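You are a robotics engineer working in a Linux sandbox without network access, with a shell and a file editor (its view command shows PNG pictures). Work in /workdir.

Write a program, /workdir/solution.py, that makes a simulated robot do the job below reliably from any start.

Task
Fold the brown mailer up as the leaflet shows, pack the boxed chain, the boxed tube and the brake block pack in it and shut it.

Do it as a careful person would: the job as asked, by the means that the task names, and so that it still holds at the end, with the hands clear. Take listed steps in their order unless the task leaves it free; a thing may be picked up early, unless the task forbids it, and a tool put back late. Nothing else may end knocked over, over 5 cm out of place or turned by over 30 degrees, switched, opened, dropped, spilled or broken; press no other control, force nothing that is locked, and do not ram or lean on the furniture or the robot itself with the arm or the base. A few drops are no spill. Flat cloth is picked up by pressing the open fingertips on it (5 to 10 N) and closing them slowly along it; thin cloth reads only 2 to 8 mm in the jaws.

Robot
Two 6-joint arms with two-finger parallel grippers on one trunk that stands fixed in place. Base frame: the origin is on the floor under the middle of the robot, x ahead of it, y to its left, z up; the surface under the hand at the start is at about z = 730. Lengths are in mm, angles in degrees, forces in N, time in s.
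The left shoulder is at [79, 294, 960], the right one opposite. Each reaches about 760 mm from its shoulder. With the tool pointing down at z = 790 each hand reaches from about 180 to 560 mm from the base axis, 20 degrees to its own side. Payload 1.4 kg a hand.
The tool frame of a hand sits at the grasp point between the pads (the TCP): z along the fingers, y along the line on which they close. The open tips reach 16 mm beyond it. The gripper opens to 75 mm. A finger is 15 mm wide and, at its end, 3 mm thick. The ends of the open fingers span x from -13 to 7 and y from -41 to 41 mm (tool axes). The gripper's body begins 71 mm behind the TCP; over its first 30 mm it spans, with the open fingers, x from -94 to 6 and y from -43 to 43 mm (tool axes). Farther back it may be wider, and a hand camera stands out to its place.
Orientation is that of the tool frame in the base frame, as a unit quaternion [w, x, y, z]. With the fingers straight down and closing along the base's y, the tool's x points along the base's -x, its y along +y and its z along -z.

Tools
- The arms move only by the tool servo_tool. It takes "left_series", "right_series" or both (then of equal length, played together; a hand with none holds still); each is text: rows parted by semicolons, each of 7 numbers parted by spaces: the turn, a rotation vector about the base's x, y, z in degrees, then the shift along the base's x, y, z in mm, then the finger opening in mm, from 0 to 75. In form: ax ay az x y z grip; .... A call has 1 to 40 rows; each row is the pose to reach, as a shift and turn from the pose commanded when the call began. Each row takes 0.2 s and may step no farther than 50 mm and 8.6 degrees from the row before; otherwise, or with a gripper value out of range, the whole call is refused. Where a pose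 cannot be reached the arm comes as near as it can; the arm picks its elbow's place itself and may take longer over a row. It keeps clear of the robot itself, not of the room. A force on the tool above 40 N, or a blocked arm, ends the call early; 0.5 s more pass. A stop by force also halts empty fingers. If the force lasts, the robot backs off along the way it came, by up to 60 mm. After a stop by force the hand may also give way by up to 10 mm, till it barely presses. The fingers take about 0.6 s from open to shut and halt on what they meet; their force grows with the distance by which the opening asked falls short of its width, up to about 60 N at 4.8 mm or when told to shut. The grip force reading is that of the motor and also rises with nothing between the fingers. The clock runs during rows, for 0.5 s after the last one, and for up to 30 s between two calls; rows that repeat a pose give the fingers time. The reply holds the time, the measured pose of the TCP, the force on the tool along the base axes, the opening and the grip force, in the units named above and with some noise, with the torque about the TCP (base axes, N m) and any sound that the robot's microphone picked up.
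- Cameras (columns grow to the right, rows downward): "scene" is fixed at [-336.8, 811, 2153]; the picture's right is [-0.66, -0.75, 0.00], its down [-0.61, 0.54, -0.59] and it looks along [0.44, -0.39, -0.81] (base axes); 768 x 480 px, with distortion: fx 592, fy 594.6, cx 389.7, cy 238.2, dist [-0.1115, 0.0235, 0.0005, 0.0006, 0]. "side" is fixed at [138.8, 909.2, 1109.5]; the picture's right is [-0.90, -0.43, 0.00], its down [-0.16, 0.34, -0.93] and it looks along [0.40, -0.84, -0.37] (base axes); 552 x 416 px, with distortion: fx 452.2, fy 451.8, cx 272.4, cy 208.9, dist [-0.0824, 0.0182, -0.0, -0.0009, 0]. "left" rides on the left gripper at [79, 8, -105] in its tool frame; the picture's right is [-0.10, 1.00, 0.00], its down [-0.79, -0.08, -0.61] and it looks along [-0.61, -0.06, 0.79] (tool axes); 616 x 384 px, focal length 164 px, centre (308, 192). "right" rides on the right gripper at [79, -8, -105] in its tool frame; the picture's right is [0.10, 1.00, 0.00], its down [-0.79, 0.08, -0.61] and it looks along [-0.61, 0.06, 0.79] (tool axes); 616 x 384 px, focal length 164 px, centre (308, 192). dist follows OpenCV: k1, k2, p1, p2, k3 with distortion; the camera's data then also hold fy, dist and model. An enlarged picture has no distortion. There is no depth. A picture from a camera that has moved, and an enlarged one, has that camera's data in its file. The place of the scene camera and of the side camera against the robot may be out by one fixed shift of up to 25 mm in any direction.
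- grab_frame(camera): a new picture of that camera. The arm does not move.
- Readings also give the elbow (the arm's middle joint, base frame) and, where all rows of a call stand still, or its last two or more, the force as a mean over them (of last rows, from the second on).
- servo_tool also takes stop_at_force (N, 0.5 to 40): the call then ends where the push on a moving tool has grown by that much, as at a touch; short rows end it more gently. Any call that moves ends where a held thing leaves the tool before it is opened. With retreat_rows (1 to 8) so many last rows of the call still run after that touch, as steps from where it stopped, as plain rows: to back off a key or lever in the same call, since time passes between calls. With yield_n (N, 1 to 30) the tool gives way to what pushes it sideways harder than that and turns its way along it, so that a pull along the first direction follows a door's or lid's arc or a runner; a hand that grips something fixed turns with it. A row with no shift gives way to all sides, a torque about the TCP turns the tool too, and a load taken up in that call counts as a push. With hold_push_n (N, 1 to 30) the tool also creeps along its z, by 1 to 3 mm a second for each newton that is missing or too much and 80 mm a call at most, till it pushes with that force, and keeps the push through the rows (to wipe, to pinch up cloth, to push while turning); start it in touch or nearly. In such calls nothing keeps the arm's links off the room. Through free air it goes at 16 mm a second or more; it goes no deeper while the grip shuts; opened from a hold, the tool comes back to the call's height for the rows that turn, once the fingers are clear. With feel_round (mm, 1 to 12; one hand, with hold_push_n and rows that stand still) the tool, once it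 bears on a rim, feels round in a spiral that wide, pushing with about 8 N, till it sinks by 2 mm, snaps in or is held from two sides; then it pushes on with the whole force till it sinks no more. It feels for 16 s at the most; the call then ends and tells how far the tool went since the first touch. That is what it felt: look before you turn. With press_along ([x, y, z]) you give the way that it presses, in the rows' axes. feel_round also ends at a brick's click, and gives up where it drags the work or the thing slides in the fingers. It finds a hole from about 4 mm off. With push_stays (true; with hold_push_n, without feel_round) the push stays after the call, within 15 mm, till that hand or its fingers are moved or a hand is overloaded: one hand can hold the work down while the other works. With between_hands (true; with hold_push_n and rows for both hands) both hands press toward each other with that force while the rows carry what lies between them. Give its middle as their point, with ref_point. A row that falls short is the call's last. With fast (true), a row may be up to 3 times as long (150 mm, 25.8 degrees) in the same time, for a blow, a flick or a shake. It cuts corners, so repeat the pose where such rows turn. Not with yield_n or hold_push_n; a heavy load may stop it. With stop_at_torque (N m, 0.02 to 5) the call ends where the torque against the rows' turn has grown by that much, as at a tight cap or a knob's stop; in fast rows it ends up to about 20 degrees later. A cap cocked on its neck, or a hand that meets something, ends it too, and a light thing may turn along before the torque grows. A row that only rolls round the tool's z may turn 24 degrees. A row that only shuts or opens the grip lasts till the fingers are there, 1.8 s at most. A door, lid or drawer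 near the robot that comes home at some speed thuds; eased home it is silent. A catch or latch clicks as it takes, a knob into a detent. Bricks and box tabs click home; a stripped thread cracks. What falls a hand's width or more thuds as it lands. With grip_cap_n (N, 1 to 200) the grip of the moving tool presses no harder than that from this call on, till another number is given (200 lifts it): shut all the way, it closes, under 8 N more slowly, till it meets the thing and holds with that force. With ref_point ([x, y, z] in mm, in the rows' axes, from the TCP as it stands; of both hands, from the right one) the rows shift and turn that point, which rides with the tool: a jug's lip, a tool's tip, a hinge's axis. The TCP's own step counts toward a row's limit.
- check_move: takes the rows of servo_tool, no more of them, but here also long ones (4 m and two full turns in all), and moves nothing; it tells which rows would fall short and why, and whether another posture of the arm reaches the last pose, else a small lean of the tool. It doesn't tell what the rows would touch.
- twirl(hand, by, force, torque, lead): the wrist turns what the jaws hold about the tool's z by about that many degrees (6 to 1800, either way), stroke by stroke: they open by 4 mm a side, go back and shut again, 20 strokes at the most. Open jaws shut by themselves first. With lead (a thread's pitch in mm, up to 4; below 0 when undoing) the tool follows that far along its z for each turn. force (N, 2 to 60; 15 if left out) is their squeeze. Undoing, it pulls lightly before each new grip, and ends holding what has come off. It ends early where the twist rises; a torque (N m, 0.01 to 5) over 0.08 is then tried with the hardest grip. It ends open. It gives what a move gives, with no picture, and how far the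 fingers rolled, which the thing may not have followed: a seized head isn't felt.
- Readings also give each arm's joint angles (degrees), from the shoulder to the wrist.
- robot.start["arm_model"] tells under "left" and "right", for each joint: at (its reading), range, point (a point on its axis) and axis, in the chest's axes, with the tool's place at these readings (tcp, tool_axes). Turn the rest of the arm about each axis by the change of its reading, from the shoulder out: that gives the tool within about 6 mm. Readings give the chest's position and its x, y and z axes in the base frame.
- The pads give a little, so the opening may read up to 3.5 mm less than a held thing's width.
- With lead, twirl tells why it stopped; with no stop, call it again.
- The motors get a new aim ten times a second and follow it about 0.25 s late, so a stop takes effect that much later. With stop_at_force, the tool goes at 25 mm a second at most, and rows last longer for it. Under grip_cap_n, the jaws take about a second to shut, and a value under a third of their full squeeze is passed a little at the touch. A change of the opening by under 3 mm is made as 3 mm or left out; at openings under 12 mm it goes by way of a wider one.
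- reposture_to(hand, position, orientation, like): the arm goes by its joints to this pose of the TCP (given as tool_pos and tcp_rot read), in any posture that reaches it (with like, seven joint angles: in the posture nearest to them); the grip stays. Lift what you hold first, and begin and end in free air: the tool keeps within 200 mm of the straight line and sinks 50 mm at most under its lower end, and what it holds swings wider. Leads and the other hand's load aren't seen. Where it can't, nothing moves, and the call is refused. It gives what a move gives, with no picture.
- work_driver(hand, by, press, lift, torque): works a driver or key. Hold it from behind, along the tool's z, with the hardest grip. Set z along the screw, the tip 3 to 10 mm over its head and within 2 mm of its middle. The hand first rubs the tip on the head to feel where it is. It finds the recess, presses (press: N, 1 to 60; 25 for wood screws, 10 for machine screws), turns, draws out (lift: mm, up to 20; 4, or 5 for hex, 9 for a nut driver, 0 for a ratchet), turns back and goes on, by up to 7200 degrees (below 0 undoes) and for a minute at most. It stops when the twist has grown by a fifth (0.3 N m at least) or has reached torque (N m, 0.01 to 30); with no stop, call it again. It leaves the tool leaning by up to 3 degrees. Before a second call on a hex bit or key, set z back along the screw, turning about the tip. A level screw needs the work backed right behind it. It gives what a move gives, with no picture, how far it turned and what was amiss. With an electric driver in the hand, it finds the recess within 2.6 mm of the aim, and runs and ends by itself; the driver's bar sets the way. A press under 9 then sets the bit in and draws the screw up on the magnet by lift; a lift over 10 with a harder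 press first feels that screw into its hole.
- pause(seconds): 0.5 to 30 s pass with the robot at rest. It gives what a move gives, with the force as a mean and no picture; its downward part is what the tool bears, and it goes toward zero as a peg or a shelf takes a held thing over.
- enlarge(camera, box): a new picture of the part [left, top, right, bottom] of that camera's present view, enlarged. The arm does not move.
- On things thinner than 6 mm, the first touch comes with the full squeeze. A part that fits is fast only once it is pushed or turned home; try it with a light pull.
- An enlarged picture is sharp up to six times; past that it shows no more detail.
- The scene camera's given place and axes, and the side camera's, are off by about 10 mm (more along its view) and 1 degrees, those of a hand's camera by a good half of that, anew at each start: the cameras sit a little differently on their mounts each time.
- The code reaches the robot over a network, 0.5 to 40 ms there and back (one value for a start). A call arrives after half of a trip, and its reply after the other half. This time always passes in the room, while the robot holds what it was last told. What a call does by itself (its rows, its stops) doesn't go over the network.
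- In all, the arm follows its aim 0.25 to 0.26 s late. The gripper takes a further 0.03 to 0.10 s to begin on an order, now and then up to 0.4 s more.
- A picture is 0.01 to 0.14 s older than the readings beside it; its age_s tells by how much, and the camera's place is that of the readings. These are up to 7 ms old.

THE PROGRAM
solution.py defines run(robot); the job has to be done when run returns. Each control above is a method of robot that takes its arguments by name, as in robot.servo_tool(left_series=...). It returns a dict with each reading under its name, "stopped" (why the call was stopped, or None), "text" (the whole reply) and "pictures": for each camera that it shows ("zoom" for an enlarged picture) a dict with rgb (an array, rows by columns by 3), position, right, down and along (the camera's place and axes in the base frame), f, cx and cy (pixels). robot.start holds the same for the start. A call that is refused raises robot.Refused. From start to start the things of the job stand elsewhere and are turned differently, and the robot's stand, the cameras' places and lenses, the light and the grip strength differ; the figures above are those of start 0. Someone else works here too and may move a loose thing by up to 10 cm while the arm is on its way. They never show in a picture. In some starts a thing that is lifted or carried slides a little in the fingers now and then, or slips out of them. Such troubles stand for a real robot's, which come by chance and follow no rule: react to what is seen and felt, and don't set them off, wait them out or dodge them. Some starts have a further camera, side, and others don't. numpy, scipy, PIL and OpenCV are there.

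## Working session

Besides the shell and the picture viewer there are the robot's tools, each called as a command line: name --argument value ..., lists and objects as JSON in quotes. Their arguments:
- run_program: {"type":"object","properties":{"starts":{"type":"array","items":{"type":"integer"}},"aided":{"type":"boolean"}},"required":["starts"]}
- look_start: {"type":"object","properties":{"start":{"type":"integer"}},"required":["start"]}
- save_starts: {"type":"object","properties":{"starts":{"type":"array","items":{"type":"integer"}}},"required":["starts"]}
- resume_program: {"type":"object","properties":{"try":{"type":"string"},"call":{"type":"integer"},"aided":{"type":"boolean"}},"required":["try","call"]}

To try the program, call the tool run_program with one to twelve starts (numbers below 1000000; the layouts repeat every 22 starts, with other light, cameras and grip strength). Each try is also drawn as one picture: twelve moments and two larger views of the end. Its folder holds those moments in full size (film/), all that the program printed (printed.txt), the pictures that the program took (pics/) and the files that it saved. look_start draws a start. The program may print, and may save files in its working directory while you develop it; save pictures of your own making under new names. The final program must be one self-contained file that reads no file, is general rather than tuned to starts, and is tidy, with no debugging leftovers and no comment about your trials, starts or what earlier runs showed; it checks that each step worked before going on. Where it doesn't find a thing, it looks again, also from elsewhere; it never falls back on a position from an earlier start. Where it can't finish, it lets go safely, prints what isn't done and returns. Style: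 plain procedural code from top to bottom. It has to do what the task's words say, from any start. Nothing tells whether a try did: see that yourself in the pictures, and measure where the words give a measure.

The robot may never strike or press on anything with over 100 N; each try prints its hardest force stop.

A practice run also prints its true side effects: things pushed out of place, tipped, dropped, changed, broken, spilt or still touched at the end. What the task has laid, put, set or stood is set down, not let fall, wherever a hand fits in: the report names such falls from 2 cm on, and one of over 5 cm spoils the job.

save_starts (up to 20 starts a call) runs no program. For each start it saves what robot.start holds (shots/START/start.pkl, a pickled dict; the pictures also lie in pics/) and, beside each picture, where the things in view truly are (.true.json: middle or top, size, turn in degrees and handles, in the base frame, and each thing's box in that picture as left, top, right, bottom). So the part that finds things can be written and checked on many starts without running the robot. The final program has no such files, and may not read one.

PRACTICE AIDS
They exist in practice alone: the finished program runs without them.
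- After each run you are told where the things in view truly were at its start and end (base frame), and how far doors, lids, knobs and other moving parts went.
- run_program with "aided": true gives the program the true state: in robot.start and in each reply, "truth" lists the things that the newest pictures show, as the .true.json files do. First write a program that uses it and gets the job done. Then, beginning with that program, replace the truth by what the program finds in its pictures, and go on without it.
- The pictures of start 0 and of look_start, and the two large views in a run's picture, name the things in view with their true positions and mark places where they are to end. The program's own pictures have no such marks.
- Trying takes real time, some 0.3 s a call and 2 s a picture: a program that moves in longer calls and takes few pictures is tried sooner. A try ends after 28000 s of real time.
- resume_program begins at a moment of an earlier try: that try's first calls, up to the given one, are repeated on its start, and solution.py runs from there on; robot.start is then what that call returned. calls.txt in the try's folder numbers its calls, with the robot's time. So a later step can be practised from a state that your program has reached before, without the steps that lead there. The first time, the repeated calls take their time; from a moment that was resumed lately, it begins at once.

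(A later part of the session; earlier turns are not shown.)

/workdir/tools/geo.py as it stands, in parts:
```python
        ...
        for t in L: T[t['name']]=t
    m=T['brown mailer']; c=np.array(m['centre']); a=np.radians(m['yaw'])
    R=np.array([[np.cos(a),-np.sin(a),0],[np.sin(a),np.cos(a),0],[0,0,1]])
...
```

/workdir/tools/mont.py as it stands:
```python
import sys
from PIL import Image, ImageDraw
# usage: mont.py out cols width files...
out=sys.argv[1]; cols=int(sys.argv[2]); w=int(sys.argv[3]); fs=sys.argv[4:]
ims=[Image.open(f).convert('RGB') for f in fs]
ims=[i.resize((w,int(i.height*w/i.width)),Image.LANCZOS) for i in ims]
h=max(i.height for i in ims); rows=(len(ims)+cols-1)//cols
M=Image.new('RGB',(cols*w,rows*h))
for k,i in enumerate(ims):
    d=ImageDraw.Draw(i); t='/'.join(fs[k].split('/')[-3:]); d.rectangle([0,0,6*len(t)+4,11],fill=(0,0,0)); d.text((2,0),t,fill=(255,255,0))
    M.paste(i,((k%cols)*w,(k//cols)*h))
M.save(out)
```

View /workdir/v/a.png

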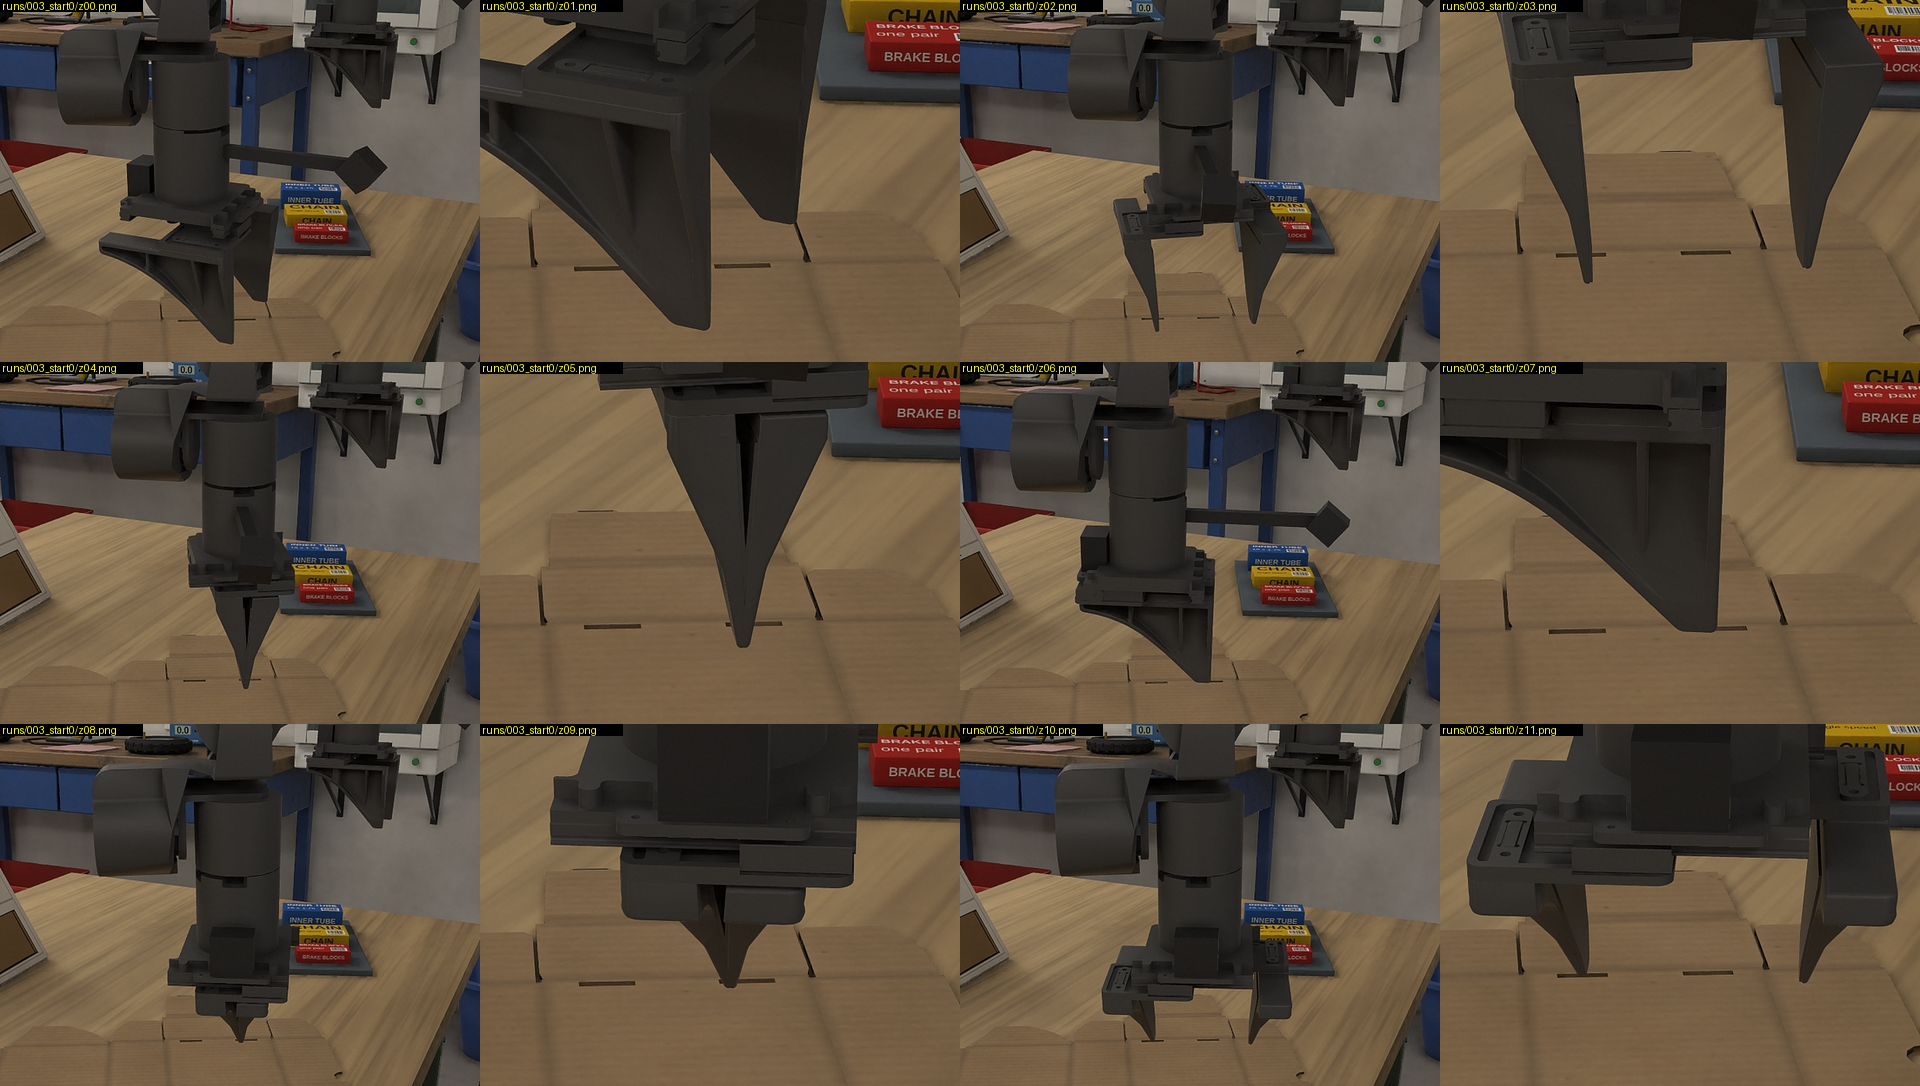

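View /workdir/runs/003_start0/closed.png

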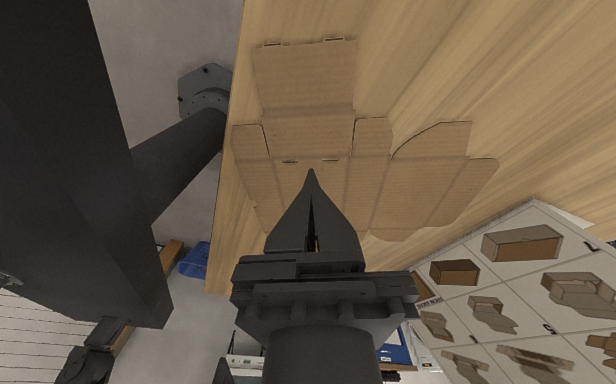

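```bash
cd /workdir; cat > tools/rect.py <<'EOF'
import pickle,numpy as np,cv2
from PIL import Image
def proj(p,X):
    d=np.array(X)-p['position']
    z=d@p['along']
    x=d@p['right']/z; y=d@p['down']/z
    k=p.get('dist',[0]*5); r2=x*x+y*y; s=1+k[0]*r2+k[1]*r2*r2
    u=np.stack([p['cx']+p['f']*x*s,p['cy']+p.get('fy',p['f'])*y*s],-1)
    u[z<1]=-1
    return u
if __name__=='__main__':
    xs=np.arange(1000,50,-3.0); ys=np.arange(650,-550,-3.0)
    G=np.stack(list(np.meshgrid(xs,ys,indexing='ij'))+[np.full((len(xs),len(ys)),731.)],-1)
    T=[]
    for s in range(20):
        st=pickle.load(open(f'shots/{s}/start.pkl','rb'))
        p=st['pictures']['scene']; u=proj(p,G).astype(np.float32)
        im=cv2.remap(p['rgb'],u[...,0],u[...,1],cv2.INTER_LINEAR)
        for x in range(100,1000,100):
            for y in range(-500,700,100):
                cv2.circle(im,(int((650-y)/3),int((1000-x)/3)),2 if (x,y)==(400,0) else 1,(255,0,0) if y==0 else (0,0,255),-1)
        cv2.putText(im,str(s),(5,20),0,0.7,(255,255,0),2)
        T.append(im)
    Image.fromarray(np.vstack([np.hstack(T[i*5:i*5+5]) for i in range(4)])).save('v/a.png')
EOF
python3 tools/rect.py
```

```text
(no output)
```

View /workdir/v/a.png

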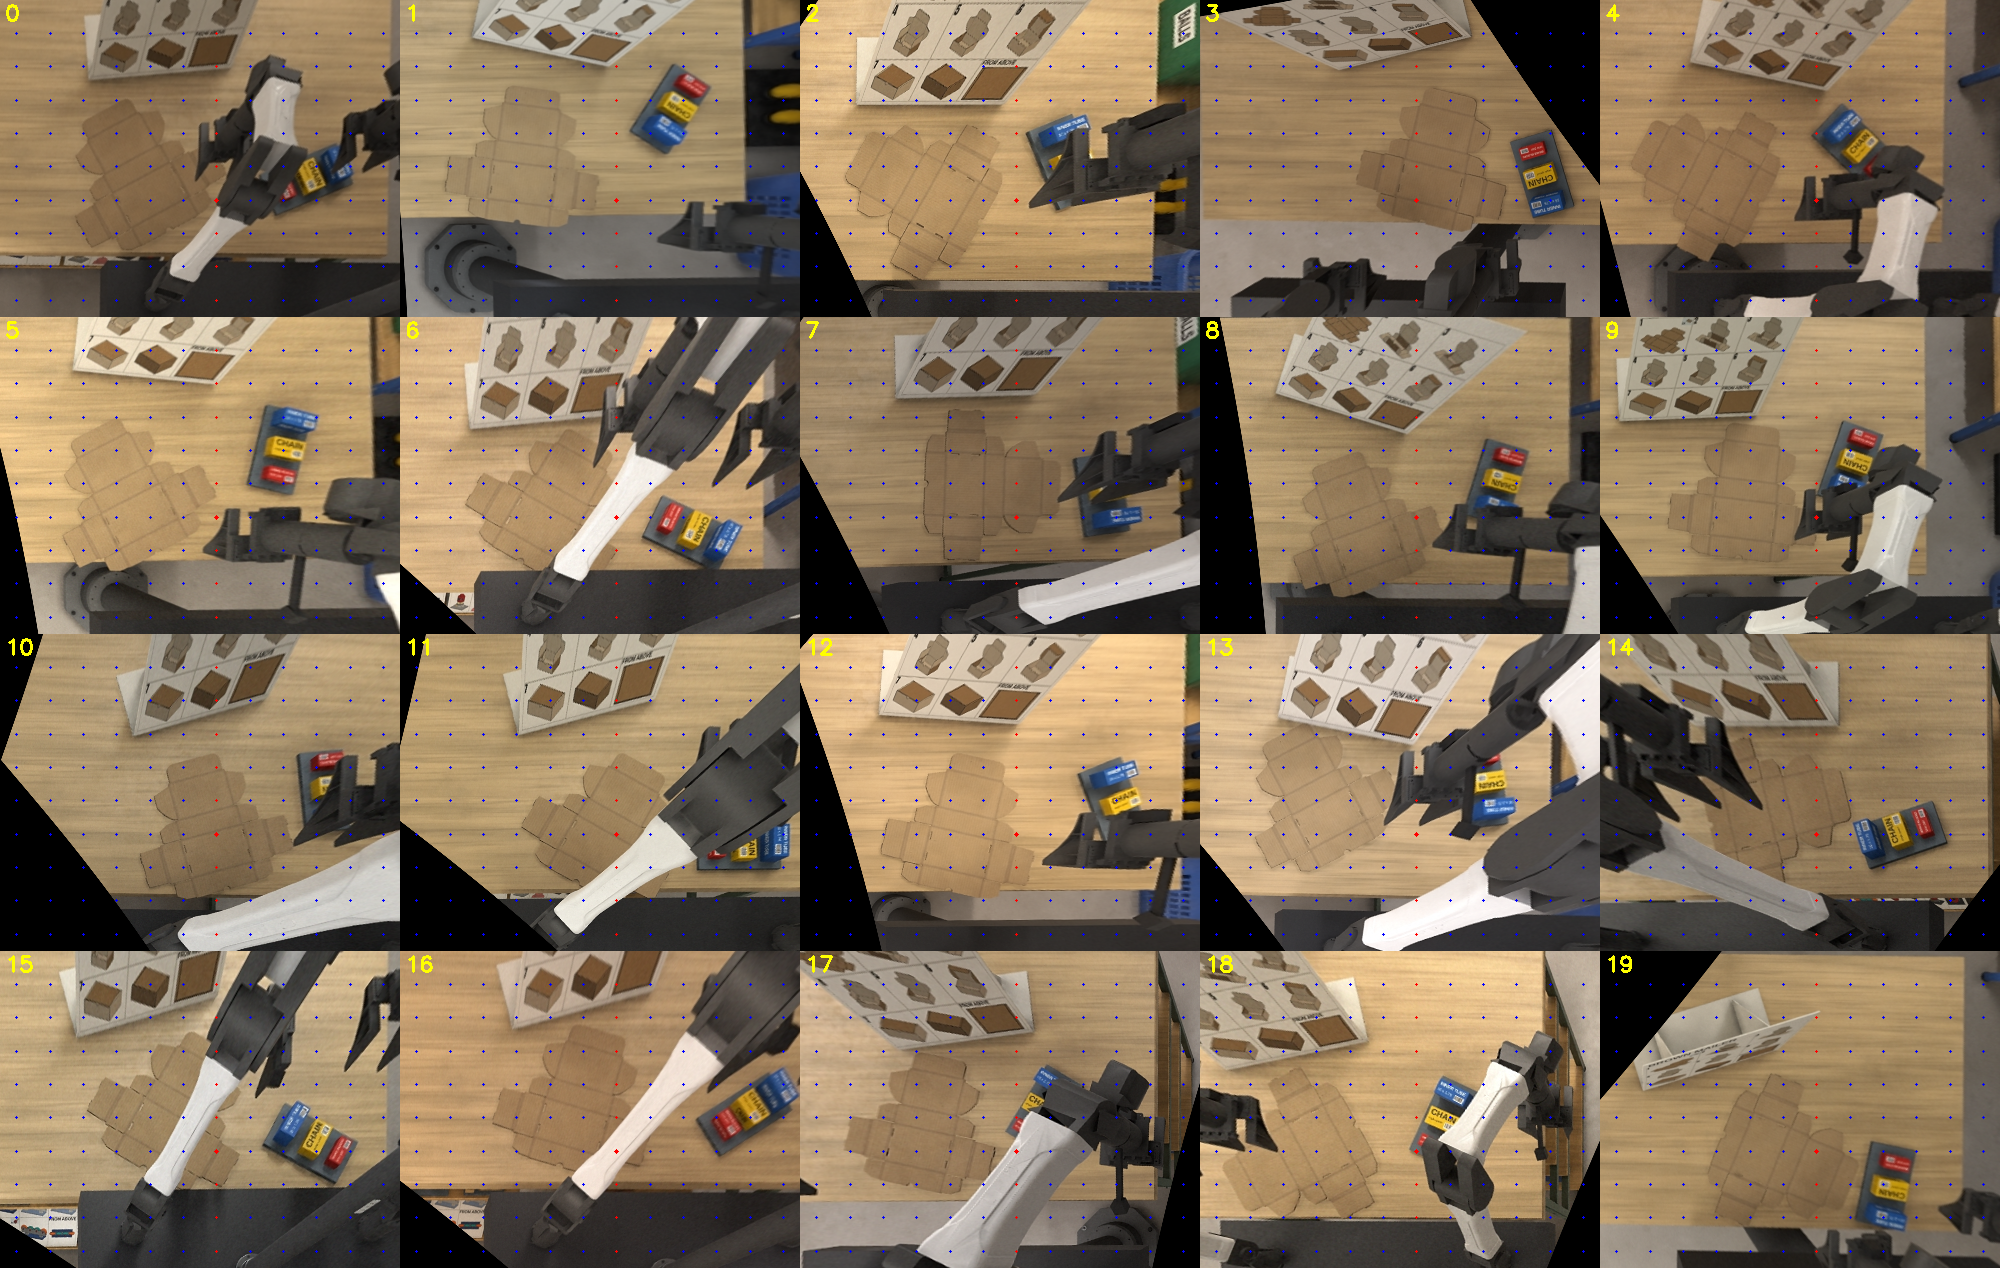

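```bash
cd /workdir; mkdir -p src exp
cat > src/a_motion.py <<'EOF'
import numpy as np
import cv2
from scipy.optimize import least_squares
from scipy.spatial.transform import Rotation

HANDS = ("left", "right")
TABLE = 730.0
TIP = np.array([0.0, 0.0, 16.0])
UP = np.array([0.0, 0.0, 1.0])
S = {}


def vec(*a):
    return np.array(a, float)


def unit(a):
    return np.asarray(a, float) / np.linalg.norm(a)


def turn(axis, degrees):
    return Rotation.from_rotvec(unit(axis) * np.radians(degrees)).as_matrix()


def rotvec(R):
    return np.degrees(Rotation.from_matrix(R).as_rotvec())


def from_rotvec(degrees):
    return Rotation.from_rotvec(np.radians(degrees)).as_matrix()


def frame(p, R=np.eye(3)):
    T = np.eye(4)
    T[:3, :3], T[:3, 3] = R, p
    return T


def inv(T):
    return frame(-T[:3, :3].T @ T[:3, 3], T[:3, :3].T)


def apply(T, points):
    return np.asarray(points, float) @ T[:3, :3].T + T[:3, 3]


def axes(z, x):
    """Tool axes with the fingers along z and the camera's side toward x."""
    z = unit(z)
    y = unit(np.cross(z, x))
    return np.column_stack([np.cross(y, z), y, z])


def between(A, B, s):
    R = from_rotvec(s * rotvec(B[:3, :3] @ A[:3, :3].T)) @ A[:3, :3]
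    return frame(A[:3, 3] + s * (B[:3, 3] - A[:3, 3]), R)


def note(reply):
    """Keep the newest readings. All poses are those of the point between the fingertips."""
    for hand in HANDS:
        if hand + "_tool_pos" in reply:
            w, x, y, z = reply[hand + "_tcp_rot"]
            R = Rotation.from_quat([x, y, z, w]).as_matrix()
            arm = S[hand]
            arm["read"] = frame(reply[hand + "_tool_pos"], R) @ frame(TIP)
            arm["force"] = np.array(reply[hand + "_force"], float)
            arm["width"] = reply[hand + "_width"]
            arm["joints"] = np.delete(reply[hand + "_joint angles"], 2)
    return reply


def begin(robot):
    S.clear()
    S.update(robot=robot, left={}, right={})
    note(robot.start)
    for hand in HANDS:
        S[hand].update(aim=S[hand]["read"].copy(), grip=S[hand]["width"])


def play(rows, **options):
    """Send rows of (pose, opening) for one hand or both; tells why the arm stopped, if it did."""
    count = len(next(iter(rows.values())))
    for first in range(0, count, 40):
        series = {}
        for hand, poses in rows.items():
            start = S[hand]["aim"] @ frame(-TIP)
            lines = []
            for T, grip in poses[first:first + 40]:
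                tcp = T @ frame(-TIP)
                numbers = [*rotvec(tcp[:3, :3] @ start[:3, :3].T), *(tcp[:3, 3] - start[:3, 3]), grip]
                lines.append(" ".join(f"{n:.2f}" for n in numbers))
            series[hand + "_series"] = ";".join(lines)
        reply = note(S["robot"].servo_tool(**series, **options))
        for hand, poses in rows.items():
            T, grip = poses[first:first + 40][-1]
            S[hand].update(aim=S[hand]["read"].copy() if reply["stopped"] else T, grip=grip)
        if reply["stopped"]:
            return reply["stopped"]
    return None


def rows_through(hand, poses, speed, grip=None, rest=0):
    grip = S[hand]["grip"] if grip is None else grip
    rows, A = [], S[hand]["aim"]
    for B in poses:
        way = np.linalg.norm(B[:3, 3] - A[:3, 3]) / (0.2 * speed)
        swing = np.linalg.norm(rotvec(B[:3, :3] @ A[:3, :3].T)) / 8.3
        n = max(1, int(np.ceil(max(way, swing) - 1e-6)))
        rows += [(between(A, B, (i + 1) / n), grip) for i in range(n)]
        A = B
    return rows + [(A, grip)] * rest


def move(hand, poses, speed=150, grip=None, rest=0, **options):
    return play({hand: rows_through(hand, poses, speed, grip, rest)}, **options)
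EOF
cat > src/z_dev.py <<'EOF'


# ---------------------------------------------------------------- dev helpers
import pickle, time, traceback
from PIL import Image
np.set_printoptions(precision=1, suppress=True, linewidth=200)
DEV = dict(n=0, calls=[], truth={}, t0=time.time(), simt=0)


def log(*a):
    with open("log.txt", "a") as f:
        print(f"[{len(DEV['calls'])} {DEV['simt']:.0f}s]", *a, file=f)


class Spy:
    def __init__(self, robot):
        self.r = robot; self.start = robot.start; self.Refused = robot.Refused
        self.keep("start", {}, robot.start); DEV['calls'].clear()
        DEV['cams'] = dict(robot.start.get('pictures', {}))
    def keep(self, name, kw, r):
        for t in r.get("truth", []): DEV["truth"][t["name"].replace("brown mailer ", "")] = dict(t, call=len(DEV['calls']) + 1)
        DEV['simt'] = r.get('time', DEV['simt'])
        DEV['last'] = r
        DEV["calls"].append((name, kw, {k: (v if k != "pictures" else {c: {a: b for a, b in p.items() if a != 'rgb'} for c, p in v.items()}) for k, v in r.items()}))
        if r.get('stopped'): log('STOPPED', r['stopped'])
        for k in r:
            if 'sound' in k or 'hear' in k or 'short' in k: log('NOTE', k, r[k])
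    def __getattr__(self, name):
        def call(**kw):
            r = getattr(self.r, name)(**kw); self.keep(name, kw, r); return r
        return call


def dev_proj(p, X):
    d = np.array(X) - p['position']
    x = d @ p['right'] / (d @ p['along']); y = d @ p['down'] / (d @ p['along'])
    k = p.get('dist', [0] * 5); r2 = x * x + y * y; s = 1 + k[0] * r2 + k[1] * r2 * r2
    return np.array([p['cx'] + p['f'] * x * s, p['cy'] + p.get('fy', p['f']) * y * s]), d @ p['along']


def snap(name, X, half=150, cam='side'):
    if cam not in DEV['cams']:
        DEV['cams'][cam] = S['robot'].grab_frame(camera=cam)['pictures'][cam]
    p = DEV['cams'][cam]; c, d = dev_proj(p, X); H, W = p['rgb'].shape[:2]
    h = min(half * p['f'] / d, H / 2 - 1); w = h * W / H
    c = np.clip(c, [w, h], [W - w, H - h])
    z = S['robot'].enlarge(camera=cam, box=[int(c[0] - w), int(c[1] - h), int(c[0] + w), int(c[1] + h)])
    Image.fromarray(z['pictures']['zoom']['rgb']).save(f"s{DEV['n']:02d}_{name}.png"); DEV['n'] += 1


def true_box():
    m = DEV['truth']['brown mailer']
    return frame([m['centre'][0], m['centre'][1], TABLE], turn(UP, m['yaw']))


def angles():
    n = len(DEV['calls']); m = DEV['truth'].get('brown mailer')
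    if not m: return ''
    ab = lambda k: ''.join(w[0] for w in k.split()).upper() if k != 'lid' else 'LID'
    return f"M{m['centre']},{m['yaw']},t{m.get('tilt')}{'' if m['call']>=n else '?'} " + ' '.join(f"{ab(k)}={t['now']:.0f}" for k, t in sorted(DEV['truth'].items()) if 'now' in t and t['call'] >= n)


def state(hand, M=np.eye(4), tag=''):
    a = S[hand]; A = inv(M) @ a['aim']; Rd = inv(M) @ a['read']
    log(tag, hand[0], 'aim', A[:3, 3], 'read', Rd[:3, 3], 'drot', rotvec(Rd[:3, :3] @ A[:3, :3].T), 'F', a['force'] @ M[:3, :3], 'w', a['width'], angles())


def run(robot):
    spy = Spy(robot)
    try:
        main(spy)
    except Exception:
        log(traceback.format_exc()); print(traceback.format_exc()[-600:])
    finally:
        pickle.dump(DEV['calls'], open('calls.pkl', 'wb'))
        pickle.dump({k: v for k, v in S.items() if k != 'robot'}, open('S.pkl', 'wb'))
        log('real time', time.time() - DEV['t0'])
EOF
cat > tools/build.py <<'EOF'
import sys,glob
parts=sorted(glob.glob('/workdir/src/*.py'))+sys.argv[1:]
open('/workdir/solution.py','w').write('\n\n'.join(open(p).read() for p in parts))
compile(open('/workdir/solution.py').read(),'solution.py','exec')
EOF
cat > exp/e1.py <<'EOF'
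def main(robot):
    begin(robot)
    M = true_box()
    def P(p, z=(0,0,-1), x=(0,-1,0)): return M @ frame(p, axes(z, x))
    # right hand presses on the base
    move('right', [P([40,10,100]), P([40,10,20])], grip=40, rest=2); state('right', M)
    for z in [12, 8, 4, 0, -4, -8, -12, -16]:
        move('right', [P([40,10,z])], rest=1); state('right', M)
    snap('press', apply(M,[0,0,30]), 200, 'scene')
    # left hand scoops the left inner wall
    zz=(np.sin(np.radians(35)),0,-np.cos(np.radians(35)))
    Q=lambda p: P(p, zz)
    move('left', [Q([-250,0,150]), Q([-250,0,20])], grip=0, rest=2); state('left', M)
    snap('a', apply(M,[-170,0,30]), 130, 'scene')
    for z in [10, 6, 2, -2, -6]:
        move('left', [Q([-250,0,z])], rest=1); state('left', M)
    for u in [-240,-230,-220,-210]:
        move('left', [Q([u,0,-4])], rest=1); state('left', M)
    snap('b', apply(M,[-200,0,10]), 70, 'scene')
    for u,z in [(-208,0),(-206,5),(-204,10),(-200,20),(-190,30),(-170,40),(-140,45),(-120,45),(-100,45)]:
        move('left', [Q([u,0,z])], speed=50, rest=1); state('left', M)
    snap('c', apply(M,[-120,0,30]), 150, 'scene')
    move('left', [Q([-250,0,45])], speed=100, rest=1); state('left', M)
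    snap('d', apply(M,[-120,0,30]), 150, 'scene')
    for i in range(3):
        note(robot.pause(seconds=3)); state('left', M)
EOF
python3 tools/build.py exp/e1.py
```

```text
(no output)
```

run_program --starts '[10]' --aided true

```text
start 10: the program ran to its end; ended at 47 s after 37 calls; force stops 3, the hardest at 54 N; side effects: none; picture: runs/004_start10/film.png
truly, at the start (base frame, mm): brown mailer middle [368.0, 15.0, 731.0], turned -74.0 degrees; boxed chain middle [553.0, -303.0, 749.0], turned 97.0 degrees; brown mailer inside top [372.0, 16.0, 733.0], turned -74.0 degrees; boxed tube middle [471.0, -312.0, 755.0], turned 94.0 degrees; brake block pack middle [628.0, -295.0, 748.0], turned 96.0 degrees; brown mailer front wall middle [282.0, -9.0, 731.0], turned to 0.0 degrees (shut 90.0, open 0.0); brown mailer left front ear middle [250.0, 108.0, 731.0], turned to -0.0 degrees (shut 90.0, open 0.0); brown mailer right front ear middle [316.0, -125.0, 731.0], turned to -0.0 degrees (shut 90.0, open 0.0); brown mailer right inner wall middle [421.0, -173.0, 731.0], turned to 0.0 degrees (shut 90.0, open 0.0); brown mailer left outer wall middle [333.0, 140.0, 731.0], turned to -0.0 degrees (shut 90.0, open 0.0); brown mailer right wall top middle [412.0, -141.0, 731.0], turned to 0.0 degrees (shut 90.0, open 0.0); brown mailer left wall top middle [324.0, 172.0, 731.0], turned to 0.0 degrees (shut 90.0, open 0.0); brown mailer right outer wall middle [403.0, -109.0, 731.0], turned to -0.0 degrees (shut 90.0, open 0.0); brown mailer back wall middle [454.0, 40.0, 731.0], turned to -0.0 degrees (shut 90.0, open 0.0); brown mailer left inner wall middle [315.0, 204.0, 731.0], turned to 0.0 degrees (shut 90.0, open 0.0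); brown mailer left back ear middle [420.0, 156.0, 731.0], turned to 0.0 degrees (shut 90.0, open 0.0)
truly, at the end (base frame, mm): brown mailer middle [374.0, 3.0, 732.0], turned -74.0 degrees; boxed chain middle [553.0, -303.0, 749.0], turned 97.0 degrees; brown mailer inside top [378.0, 4.0, 733.0], turned -74.0 degrees; boxed tube middle [471.0, -312.0, 755.0], turned 94.0 degrees; brake block pack middle [628.0, -295.0, 748.0], turned 96.0 degrees; brown mailer left inner wall middle [320.0, 191.0, 732.0], turned to -0.0 degrees (shut 90.0, open 0.0); brown mailer right front ear middle [323.0, -138.0, 732.0], turned to 0.0 degrees (shut 90.0, open 0.0); brown mailer left wall top middle [329.0, 160.0, 732.0], turned to -0.0 degrees (shut 90.0, open 0.0); brown mailer right outer wall middle [410.0, -121.0, 732.0], turned to -0.0 degrees (shut 90.0, open 0.0); brown mailer right wall top middle [420.0, -153.0, 732.0], turned to 0.0 degrees (shut 90.0, open 0.0); brown mailer front wall middle [289.0, -22.0, 732.0], turned to 0.0 degrees (shut 90.0, open 0.0); brown mailer left outer wall middle [338.0, 127.0, 732.0], turned to 0.0 degrees (shut 90.0, open 0.0); brown mailer right inner wall middle [429.0, -185.0, 732.0], turned to 0.0 degrees (shut 90.0, open 0.0); brown mailer left front ear middle [256.0, 95.0, 732.0], turned to 0.0 degrees (shut 90.0, open 0.0); brown mailer right back ear middle [493.0, -89.0, 732.0], turned to 0.0 degrees (shut 90.0, open 0.0); brown mailer left back ear middle [425.0, 144.0, 732.0], turned to 0.0 degrees (shut 90.0, open 0.0)
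truly, parts that move: brown mailer front wall turns from 90 (shut) to 0 (open) degrees: 0 at the start, 0 to 0 on the way, 0 at the end; brown mailer left front ear turns from 90 (shut) to 0 (open) degrees: -0 at the start, -0 to -0 on the way, 0 at the end; brown mailer right front ear turns from 90 (shut) to 0 (open) degrees: -0 at the start, -0 to -0 on the way, 0 at the end; brown mailer right inner wall turns from 90 (shut) to 0 (open) degrees: 0 at the start, 0 to 0 on the way, 0 at the end; brown mailer left outer wall turns from 90 (shut) to 0 (open) degrees: -0 at the start, -0 to -0 on the way, 0 at the end; brown mailer right wall top turns from 90 (shut) to 0 (open) degrees: 0 at the start, 0 to 0 on the way, 0 at the end; brown mailer left wall top turns from 90 (shut) to 0 (open) degrees: 0 at the start, 0 to 0 on the way, -0 at the end; brown mailer right outer wall turns from 90 (shut) to 0 (open) degrees: -0 at the start, -0 to -0 on the way, -0 at the end
```

```bash
cd /workdir; d=$(ls -d runs/* | tail -1); cat $d/log.txt; python3 tools/mont.py v/a.png 3 600 $d/s*.png
```

```text
[1 2s]  r aim [40. 10. 20.] read [117.9 -53.5 136.4] drot [-0.   0.6 -5.2] F [ 4.  -7.  -0.4] w 39.9 M[368.0, 15.0, 731.0],-74.0,t0 BW=-0 FW=0 LBE=0 LFE=-0 LIW=0 LOW=-0 LWT=0 RBE=0 RFE=-0 RIW=0 RLW=0 ROW=-0 RWT=0
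[2 3s]  r aim [40. 10. 12.] read [117.2 -52.7 129.4] drot [-0.   0.6 -5.2] F [ 1.7 -0.8  3.3] w 39.9 M[368.0, 15.0, 731.0],-74.0,t0 BW=-0 FW=0 LFE=-0 LOW=-0 LWT=0 RBE=0 RFE=-0 RIW=0 RLW=0 ROW=-0 RWT=0
[3 4s]  r aim [40. 10.  8.] read [117.4 -52.9 125. ] drot [-0.2  0.5 -5.3] F [0.3 0.5 2.5] w 39.9 M[368.0, 15.0, 731.0],-74.0,t0 BW=-0 FW=0 LFE=-0 LOW=-0 LWT=0 RBE=0 RFE=-0 RIW=0 RLW=0 ROW=-0 RWT=0
[4 5s]  r aim [40. 10.  4.] read [117.  -52.6 122. ] drot [-0.   0.6 -5.2] F [ 0.9 -0.2  3.2] w 39.9 M[368.0, 15.0, 731.0],-74.0,t0 BW=-0 FW=0 LFE=-0 LOW=-0 LWT=0 RBE=0 RFE=-0 RIW=0 RLW=0 ROW=-0 RWT=0
[5 6s]  r aim [40. 10.  0.] read [117.  -53.3 117.9] drot [-0.   0.6 -5.2] F [ 0.6 -1.3  2.6] w 39.9 M[368.0, 15.0, 731.0],-74.0,t0 BW=-0 FW=0 LFE=-0 LOW=-0 LWT=0 RBE=0 RFE=-0 RIW=0 RLW=0 ROW=-0 RWT=0
[6 7s]  r aim [40. 10. -4.] read [117.3 -52.9 114. ] drot [-0.   0.6 -5.3] F [ 0.4 -0.   2.6] w 39.9 M[368.0, 15.0, 731.0],-74.0,t0 BW=-0 FW=0 LFE=-0 LOW=-0 LWT=0 RBE=0 RFE=-0 RIW=0 RLW=0 ROW=-0 RWT=0
[7 8s]  r aim [40. 10. -8.] read [116.4 -52.2 110. ] drot [-0.   0.6 -5.2] F [0.7 0.4 2.7] w 39.9 M[368.0, 15.0, 731.0],-74.0,t0 BW=-0 FW=0 LFE=-0 LOW=-0 LID=-0 RBE=0 RFE=-0 RIW=0 RLW=0 ROW=-0 RWT=0
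[8 8s]  r aim [ 40.  10. -12.] read [117. -53. 106.] drot [-0.2  0.5 -5.2] F [ 0.4 -0.   3. ] w 39.9 M[368.0, 15.0, 731.0],-74.0,t0 BW=-0 FW=0 LFE=-0 LOW=-0 LID=-0 RBE=0 RFE=-0 RIW=0 RLW=0 ROW=-0 RWT=0
[9 9s]  r aim [ 40.  10. -16.] read [117.6 -53.2 101.4] drot [-0.2  0.5 -5.3] F [ 0.9 -1.4  1.8] w 39.9 M[368.0, 15.0, 731.0],-74.0,t0 BW=-0 FW=0 LFE=-0 LOW=-0 LID=-0 RBE=0 RFE=-0 RIW=0 RLW=0 ROW=-0 RWT=0
[11 13s]  l aim [-250.    0.   20.] read [-252.9   -0.3   20.4] drot [-0.3  0.7  0.3] F [0.  0.5 2.7] w 0.0 M[368.0, 15.0, 731.0],-74.0,t0 FW=0 LBE=0 LFE=-0 LIW=0 LOW=-0 LWT=0 RBE=0 RFE=-0 RIW=0 ROW=-0 RWT=0
[13 15s]  l aim [-250.    0.   10.] read [-252.3   -0.5   10. ] drot [-0.2  0.7  0.2] F [-1.1 -1.2  3.5] w 0.0 M[368.0, 15.0, 731.0],-74.0,t0 FW=0 LBE=0 LFE=-0 LIW=0 LOW=-0 LWT=0 RBE=0 RFE=-0 RIW=0 ROW=-0 RWT=0
[14 16s]  l aim [-250.    0.    6.] read [-252.3   -1.2    5.2] drot [-0.3  0.7  0. ] F [-0.3 -1.7  2.7] w 0.0 M[368.0, 15.0, 731.0],-74.0,t0 FW=0 LBE=0 LFE=-0 LIW=0 LOW=-0 LWT=0 RBE=0 RFE=-0 RIW=0 ROW=-0 RWT=0
[15 16s]  l aim [-250.    0.    2.] read [-252.3   -1.2    0.8] drot [-0.3  0.7  0. ] F [-0.6 -2.9  2.7] w 0.0 M[368.0, 15.0, 731.0],-74.0,t0 FW=0 LBE=0 LFE=-0 LIW=0 LOW=-0 LWT=0 RBE=0 RFE=-0 RIW=0 ROW=-0 RWT=0
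[16 17s]  l aim [-250.    0.   -2.] read [-252.2   -1.2   -1.2] drot [-0.6  0.5  0.2] F [-3.4 -2.6  9.1] w 0.0 M[368.0, 15.0, 731.0],-74.0,t0 FW=0 LBE=0 LFE=-0 LIW=0 LOW=-0 LWT=0 RBE=0 RFE=-0 RIW=0 ROW=-0 RWT=0
[17 18s]  l aim [-250.    0.   -6.] read [-251.7   -2.    -1.9] drot [-1.1 -0.1  0.5] F [-10.9   0.5  21.1] w 0.0 M[368.0, 15.0, 731.0],-74.0,t0 FW=0 LBE=0 LFE=-0 LIW=0 LOW=-0 LWT=0 RBE=0 RFE=-0 RIW=0 ROW=-0 RWT=0
[18 19s]  l aim [-240.    0.   -4.] read [-250.1   -4.1   -2.2] drot [-1.1  1.9 -0.3] F [-23.8   2.7  27.3] w 0.0 M[368.0, 15.0, 731.0],-74.0,t0 FW=0 LBE=0 LFE=-0 LIW=0 LOW=-0 LWT=0 RBE=0 RFE=-0 RIW=0 ROW=-0 RWT=0
[19 20s] STOPPED stopped in row 2 (left hand): the force on the tool passed its limit at 54 N (the readings are from after the stop); the commanded pose is now the measured one
[19 20s]  l aim [-248.3   -4.2   -0.7] read [-248.3   -4.2   -0.7] drot [0. 0. 0.] F [ 0.8 -0.3  3.7] w 0.0 M[368.0, 15.0, 731.0],-74.0,t0 FW=0 LBE=0 LFE=-0 LIW=0 LOW=-0 LWT=0 RBE=0 RFE=-0 RIW=0 ROW=-0 RWT=0
[20 21s] STOPPED stopped in row 2 (left hand): the force on the tool passed its limit at 48 N (the readings are from after the stop); the commanded pose is now the measured one
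[20 21s]  l aim [-248.1   -4.2   -0.6] read [-248.1   -4.2   -0.6] drot [0. 0. 0.] F [-3.   1.1  5. ] w 0.0 M[368.0, 15.0, 731.0],-74.0,t0 FW=0 LBE=0 LFE=-0 LIW=0 LOW=-0 LWT=0 RBE=0 RFE=-0 RIW=0 ROW=-0 RWT=0
[21 23s] STOPPED stopped in row 3 (left hand): the force on the tool passed its limit at 49 N (the readings are from after the stop); the commanded pose is now the measured one
[21 23s]  l aim [-245.7   -5.1   -0.6] read [-245.7   -5.1   -0.6] drot [0. 0. 0.] F [-4.8  1.1  5.7] w 0.0 M[368.0, 15.0, 731.0],-74.0,t0 FW=0 LBE=0 LFE=-0 LIW=0 LOW=-0 LWT=0 RBE=0 RFE=-0 RIW=0 ROW=-0 RWT=0
[23 25s]  l aim [-208.    0.    0.] read [-210.9   -3.     1. ] drot [-0.3  0.4 -0.4] F [-1.5 -0.9  2.9] w 0.0 M[374.0, 4.0, 732.0],-74.0,t0 FW=0 LBE=0 LFE=0 LIW=0 LOW=0 LWT=-0 RBE=0 RFE=0 RIW=0 ROW=-0 RWT=0
[24 26s]  l aim [-206.    0.    5.] read [-208.3   -1.     3.9] drot [ 0.2  0.2 -0.4] F [-1.3 -0.2 -4.3] w 0.0 M[374.0, 3.0, 732.0],-74.0,t0 FW=0 LBE=0 LFE=0 LIW=-0 LOW=0 LWT=-0 RBE=0 RFE=0 RIW=0 ROW=-0 RWT=0
[25 26s]  l aim [-204.    0.   10.] read [-205.7   -0.6    9.3] drot [ 0.2  0.1 -0.4] F [-0.3  2.3 -4. ] w 0.0 M[374.0, 3.0, 732.0],-74.0,t0 FW=0 LBE=0 LFE=0 LIW=-0 LOW=0 LWT=-0 RBE=0 RFE=0 RIW=0 ROW=-0 RWT=0
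[26 28s]  l aim [-200.    0.   20.] read [-201.4   -1.    20.1] drot [ 0.1 -0.  -0.4] F [-0.7  0.9 -4.5] w 0.0 M[374.0, 3.0, 732.0],-74.0,t0 FW=0 LBE=0 LFE=0 LIW=-0 LOW=0 LWT=-0 RBE=0 RFE=0 RIW=0 ROW=-0 RWT=0
[27 29s]  l aim [-190.    0.   30.] read [-190.7   -1.6   29.7] drot [ 0.  -0.3 -0.5] F [-1.3  1.  -4.8] w 0.0 M[374.0, 3.0, 732.0],-74.0,t0 FW=0 LBE=0 LFE=0 LIW=-0 LOW=0 LWT=-0 RBE=0 RFE=0 RIW=0 ROW=-0 RWT=0
[28 30s]  l aim [-170.    0.   40.] read [-170.2   -1.9   40.4] drot [-0.2 -0.8 -0.6] F [-0.9 -0.2 -4.7] w 0.0 M[374.0, 3.0, 732.0],-74.0,t0 FW=0 LBE=0 LFE=0 LIW=-0 LOW=0 LWT=-0 RBE=0 RFE=0 RIW=0 ROW=-0 RWT=0
[29 32s]  l aim [-140.    0.   45.] read [-141.2   -5.6   45.8] drot [-0.9 -0.4 -0.6] F [-0.4  0.4 -3.1] w 0.0 M[374.0, 3.0, 732.0],-74.0,t0 FW=0 LBE=0 LFE=0 LIW=-0 LOW=0 LWT=-0 RBE=0 RFE=0 RIW=0 ROW=-0 RWT=0
[30 33s]  l aim [-120.    0.   45.] read [-119.6   -4.4   47.8] drot [-0.6 -0.5 -0.7] F [-2.6 -3.7  1.5] w 0.0 M[374.0, 3.0, 732.0],-74.0,t0 BW=-0 FW=0 LBE=0 LFE=0 LIW=-0 LOW=0 LWT=-0 RFE=0 RIW=0 ROW=-0 RWT=0
[31 34s]  l aim [-100.    0.   45.] read [-101.    -3.8   47.6] drot [-0.6 -0.5 -0.7] F [-2.7 -3.4  2.3] w 0.0 M[374.0, 3.0, 732.0],-74.0,t0 BW=-0 FW=0 LBE=0 LFE=0 LIW=-0 LOW=0 LWT=-0 RFE=0 RIW=0 ROW=-0 RWT=0
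[33 36s]  l aim [-250.    0.   45.] read [-251.8    0.5   44.9] drot [-0.1  0.5  0.3] F [ 0.9 -4.4  2.1] w 0.0 M[374.0, 3.0, 732.0],-74.0,t0 FW=0 LBE=0 LFE=0 LIW=-0 LOW=0 LWT=-0 RBE=0 RFE=0 RIW=0 ROW=-0 RWT=0
[35 40s]  l aim [-250.    0.   45.] read [-251.8    0.1   44.9] drot [-0.2  0.4  0.2] F [-0.3 -3.9  2.3] w 0.0 M[374.0, 3.0, 732.0],-74.0,t0 FW=0 LBE=0 LFE=0 LIW=-0 LOW=0 LWT=-0 RBE=0 RFE=0 RIW=0 ROW=-0 RWT=0
[36 44s]  l aim [-250.    0.   45.] read [-251.8    0.1   44.9] drot [-0.2  0.4  0.2] F [ 0.8 -4.8  2.4] w 0.0 M[374.0, 3.0, 732.0],-74.0,t0 FW=0 LBE=0 LFE=0 LIW=-0 LOW=0 LWT=-0 RBE=0 RFE=0 RIW=0 ROW=-0 RWT=0
[37 47s]  l aim [-250.    0.   45.] read [-251.8    0.1   44.9] drot [-0.2  0.4  0.2] F [ 2.3 -4.5  2. ] w 0.0 M[374.0, 3.0, 732.0],-74.0,t0 FW=0 LBE=0 LFE=0 LIW=-0 LOW=0 LWT=-0 RBE=0 RFE=0 RIW=0 ROW=-0 RWT=0
[37 47s] real time 41.97203731536865
```

View /workdir/v/a.png

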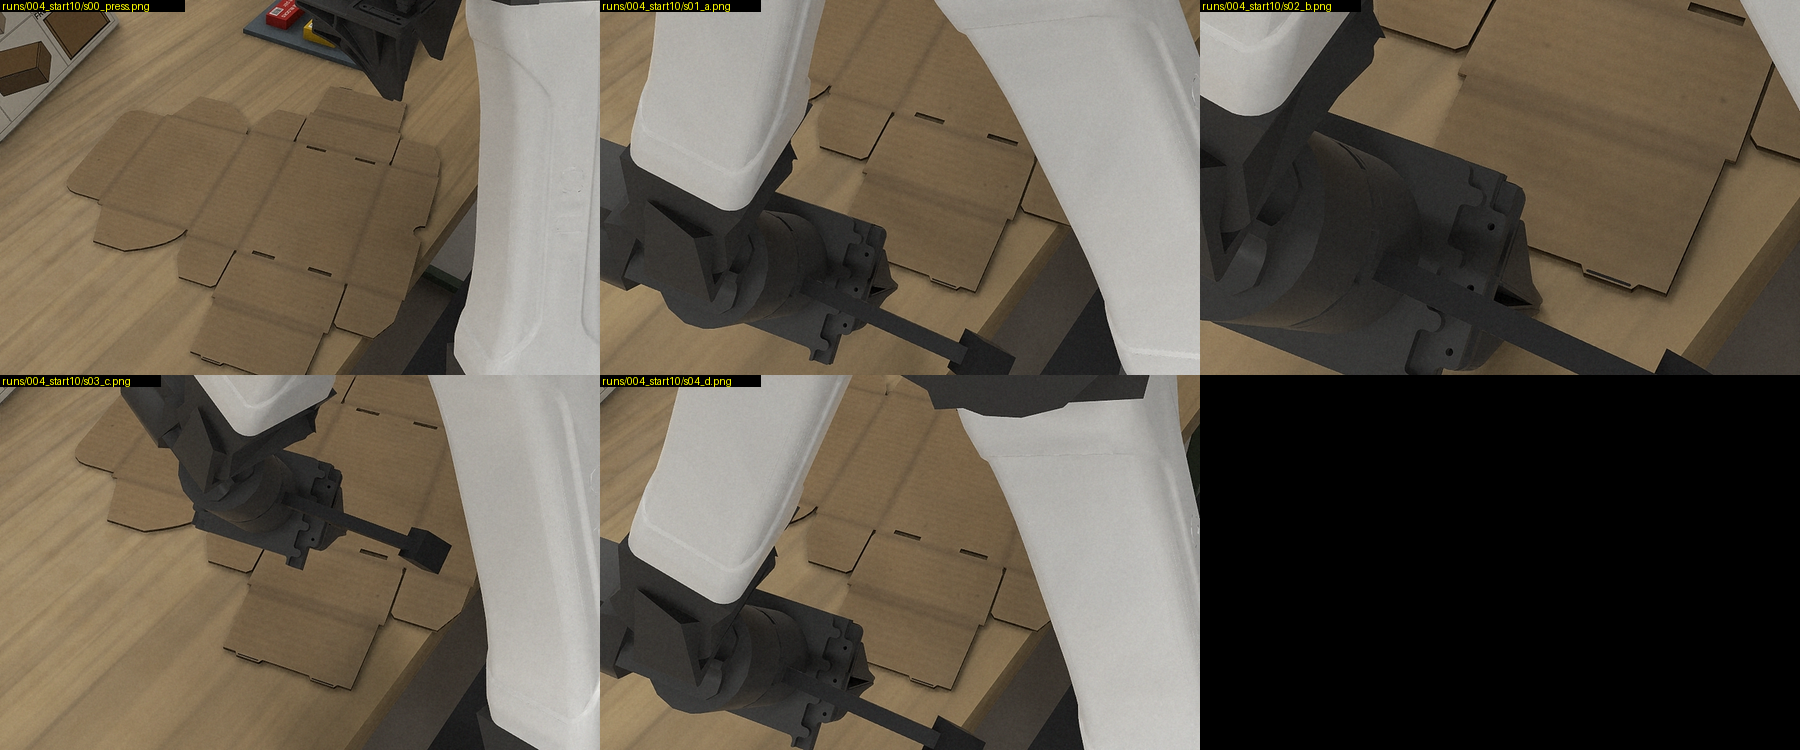

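```bash
cd /workdir; python3 -c "
import pickle
C=pickle.load(open('runs/004_start10/calls.pkl','rb'))
print(C[0][2]['text']); print([k for k in C[0][2]]); print(C[18][2]['text'][:300])
"
```

```text
time: 2.0
left_tool_pos: [273.0, 22.5, 971.1]
left_tcp_rot: [0.002, 0.003, 1.0, 0.003]
left_force: [1.6, -0.6, 0.9]
left_torque: [0.06, 0.07, -0.01]
left_width: 74.9
left_grasp_force: 0.1
left_joint angles: [47.4, 23.9, 0.0, 77.6, 78.6, 90.4, 47.0]
left_elbow: [146.0, 207.2, 1200.9]
right_tool_pos: [349.1, -113.2, 882.4]
right_tcp_rot: [-0.001, -0.094, 0.996, 0.005]
right_force: [-5.6, -5.8, -0.4]
right_torque: [0.03, 0.05, 0.05]
right_width: 39.9
right_grasp_force: 0.0
right_joint angles: [30.2, 27.7, 0.0, 92.4, 59.7, 89.4, 19.3]
right_elbow: [182.9, -228.0, 1194.0]
right hand out of reach, approached as far as the arm can: row 7 (row 7: the arm would meet the other arm; short by 18.0 mm and 1.0 degrees)
right joints allow a turn about the tool's z of: [100.0, 0.0]
chest position: [-0.2, -0.2, 960.0]
chest axes: [[1.0, 0.0, 0.0], [0.0, 1.0, 0.0], [0.0, 0.0, 1.0]]
['stopped', 'text', 'time', 'left_tool_pos', 'left_tcp_rot', 'left_force', 'left_torque', 'left_width', 'left_grasp_force', 'left_joint angles', 'left_elbow', 'right_tool_pos', 'right_tcp_rot', 'right_force', 'right_torque', 'right_width', 'right_grasp_force', 'right_joint angles', 'right_elbow', 'right hand out of reach, approached as far as the arm can', "right joints allow a turn about the tool's z of", 'chest position', 'chest axes', 'truth', 'pictures']
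time: 20.1
left_tool_pos: [293.5, 261.0, 742.8]
left_tcp_rot: [0.026, -0.139, 0.949, -0.281]
left_force: [-0.1, -0.9, 3.7]
left_torque: [-0.06, 0.01, 0.08]
left_width: 0.0
left_grasp_force: 0.1
left_joint angles: [-13.5, 31.4, 0.0, 138.1, 10.3, 57.2, 3.3]
left_elbow: [213.0, 336.9, 1185.1]
right_too
```

```bash
cd /workdir; python3 - <<'EOF'
s=open('src/a_motion.py').read()
s=s.replace('''        for hand, poses in rows.items():
            T, grip = poses[first:first + 40][-1]
            S[hand].update(aim=S[hand]["read"].copy() if reply["stopped"] else T, grip=grip)
        if reply["stopped"]:
            return reply["stopped"]
''','''        why = reply["stopped"] or next((reply[key] for key in reply if "out of reach" in key), None)
        for hand, poses in rows.items():
            T, grip = poses[first:first + 40][-1]
            S[hand].update(aim=S[hand]["read"].copy() if why else T, grip=grip)
        if why:
            return why
''')
open('src/a_motion.py','w').write(s)
s=open('src/z_dev.py').read()
s=s.replace("""            if 'sound' in k or 'hear' in k or 'short' in k: log('NOTE', k, r[k])""","""            if not (k.startswith(('left_', 'right_', 'chest')) or 'joints allow' in k or k in ('stopped', 'text', 'time', 'truth', 'pictures', 'taken', 'arm_model')) and name != 'check_move': log('NOTE', k, r[k])""")
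s=s.replace("if 'now' in t and t['call'] >= n)","if 'now' in t and t['call'] >= n and abs(t['now'])>0.5)")
s=s.replace("""f"M{m['centre']},{m['yaw']},t{m.get('tilt')}""","""f"M{m['centre'][0]:.0f},{m['centre'][1]:.0f},{m['centre'][2]:.0f},{m['yaw']:.0f},t{m.get('tilt')}""")
s=s.replace("'drot', rotvec(Rd[:3, :3] @ A[:3, :3].T), ","")
open('src/z_dev.py','w').write(s)
EOF
cat > exp/e1.py <<'EOF'
def touch(hand, T, M, force=7, step=1.5):
    for i in range(30):
        move(hand, [frame(-UP*step*i) @ T])
        if S[hand]['force'][2] > force: break
    state(hand, M, 'touch')
    return (inv(M)@S[hand]['read'])[2,3]

def main(robot):
    begin(robot)
    M = true_box()
    def P(p, z=(0,0,-1), x=(0,-1,0)): return M @ frame(p, axes(z, x))
    zz=(np.sin(np.radians(35)),0,-np.cos(np.radians(35)))
    Q=lambda p: P(p, zz)
    move('left', [Q([-245,0,150]), Q([-245,0,20])], grip=0, rest=2); state('left', M)
    zr=(-0.4,0,-1)
    move('right', [P([60,10,100],zr), P([60,10,20],zr)], grip=0, rest=2); state('right', M)
    touch('right', P([60,10,12],zr), M, 18)
    snap('press', apply(M,[0,0,30]), 200, 'scene')
    z0=touch('left', Q([-245,0,5]), M)
    z0+=1.5
    for u in [-245,-235,-230,-226,-222,-218]:
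        move('left', [Q([u,0,z0])], rest=1); state('left', M)
    for u,z in [(-217,2),(-216,5),(-214,10),(-208,20),(-200,30),(-170,40),(-140,45),(-120,45),(-100,45)]:
        move('left', [Q([u,0,z0+z])], speed=50, rest=1); state('left', M)
    snap('c', apply(M,[-120,0,30]), 150, 'scene')
    move('left', [Q([-200,0,45])], speed=100, rest=1); state('left', M)
    snap('d', apply(M,[-120,0,30]), 150, 'scene')
    for i in range(3):
        note(robot.pause(seconds=3)); state('left', M)
EOF
python3 tools/build.py exp/e1.py; cat > tools/last.sh <<'EOF'
#!/bin/bash
cd /workdir; d=$(ls -d runs/* | tail -1); echo $d; cat $d/log.txt | cut -c1-260 | tail -${3:-200}; ls $d/s[0-9]*.png >/dev/null 2>&1 && python3 tools/mont.py v/a.png ${1:-3} ${2:-500} $d/s[0-9]*.png
EOF
chmod +x tools/last.sh
```

```text
(no output)
```

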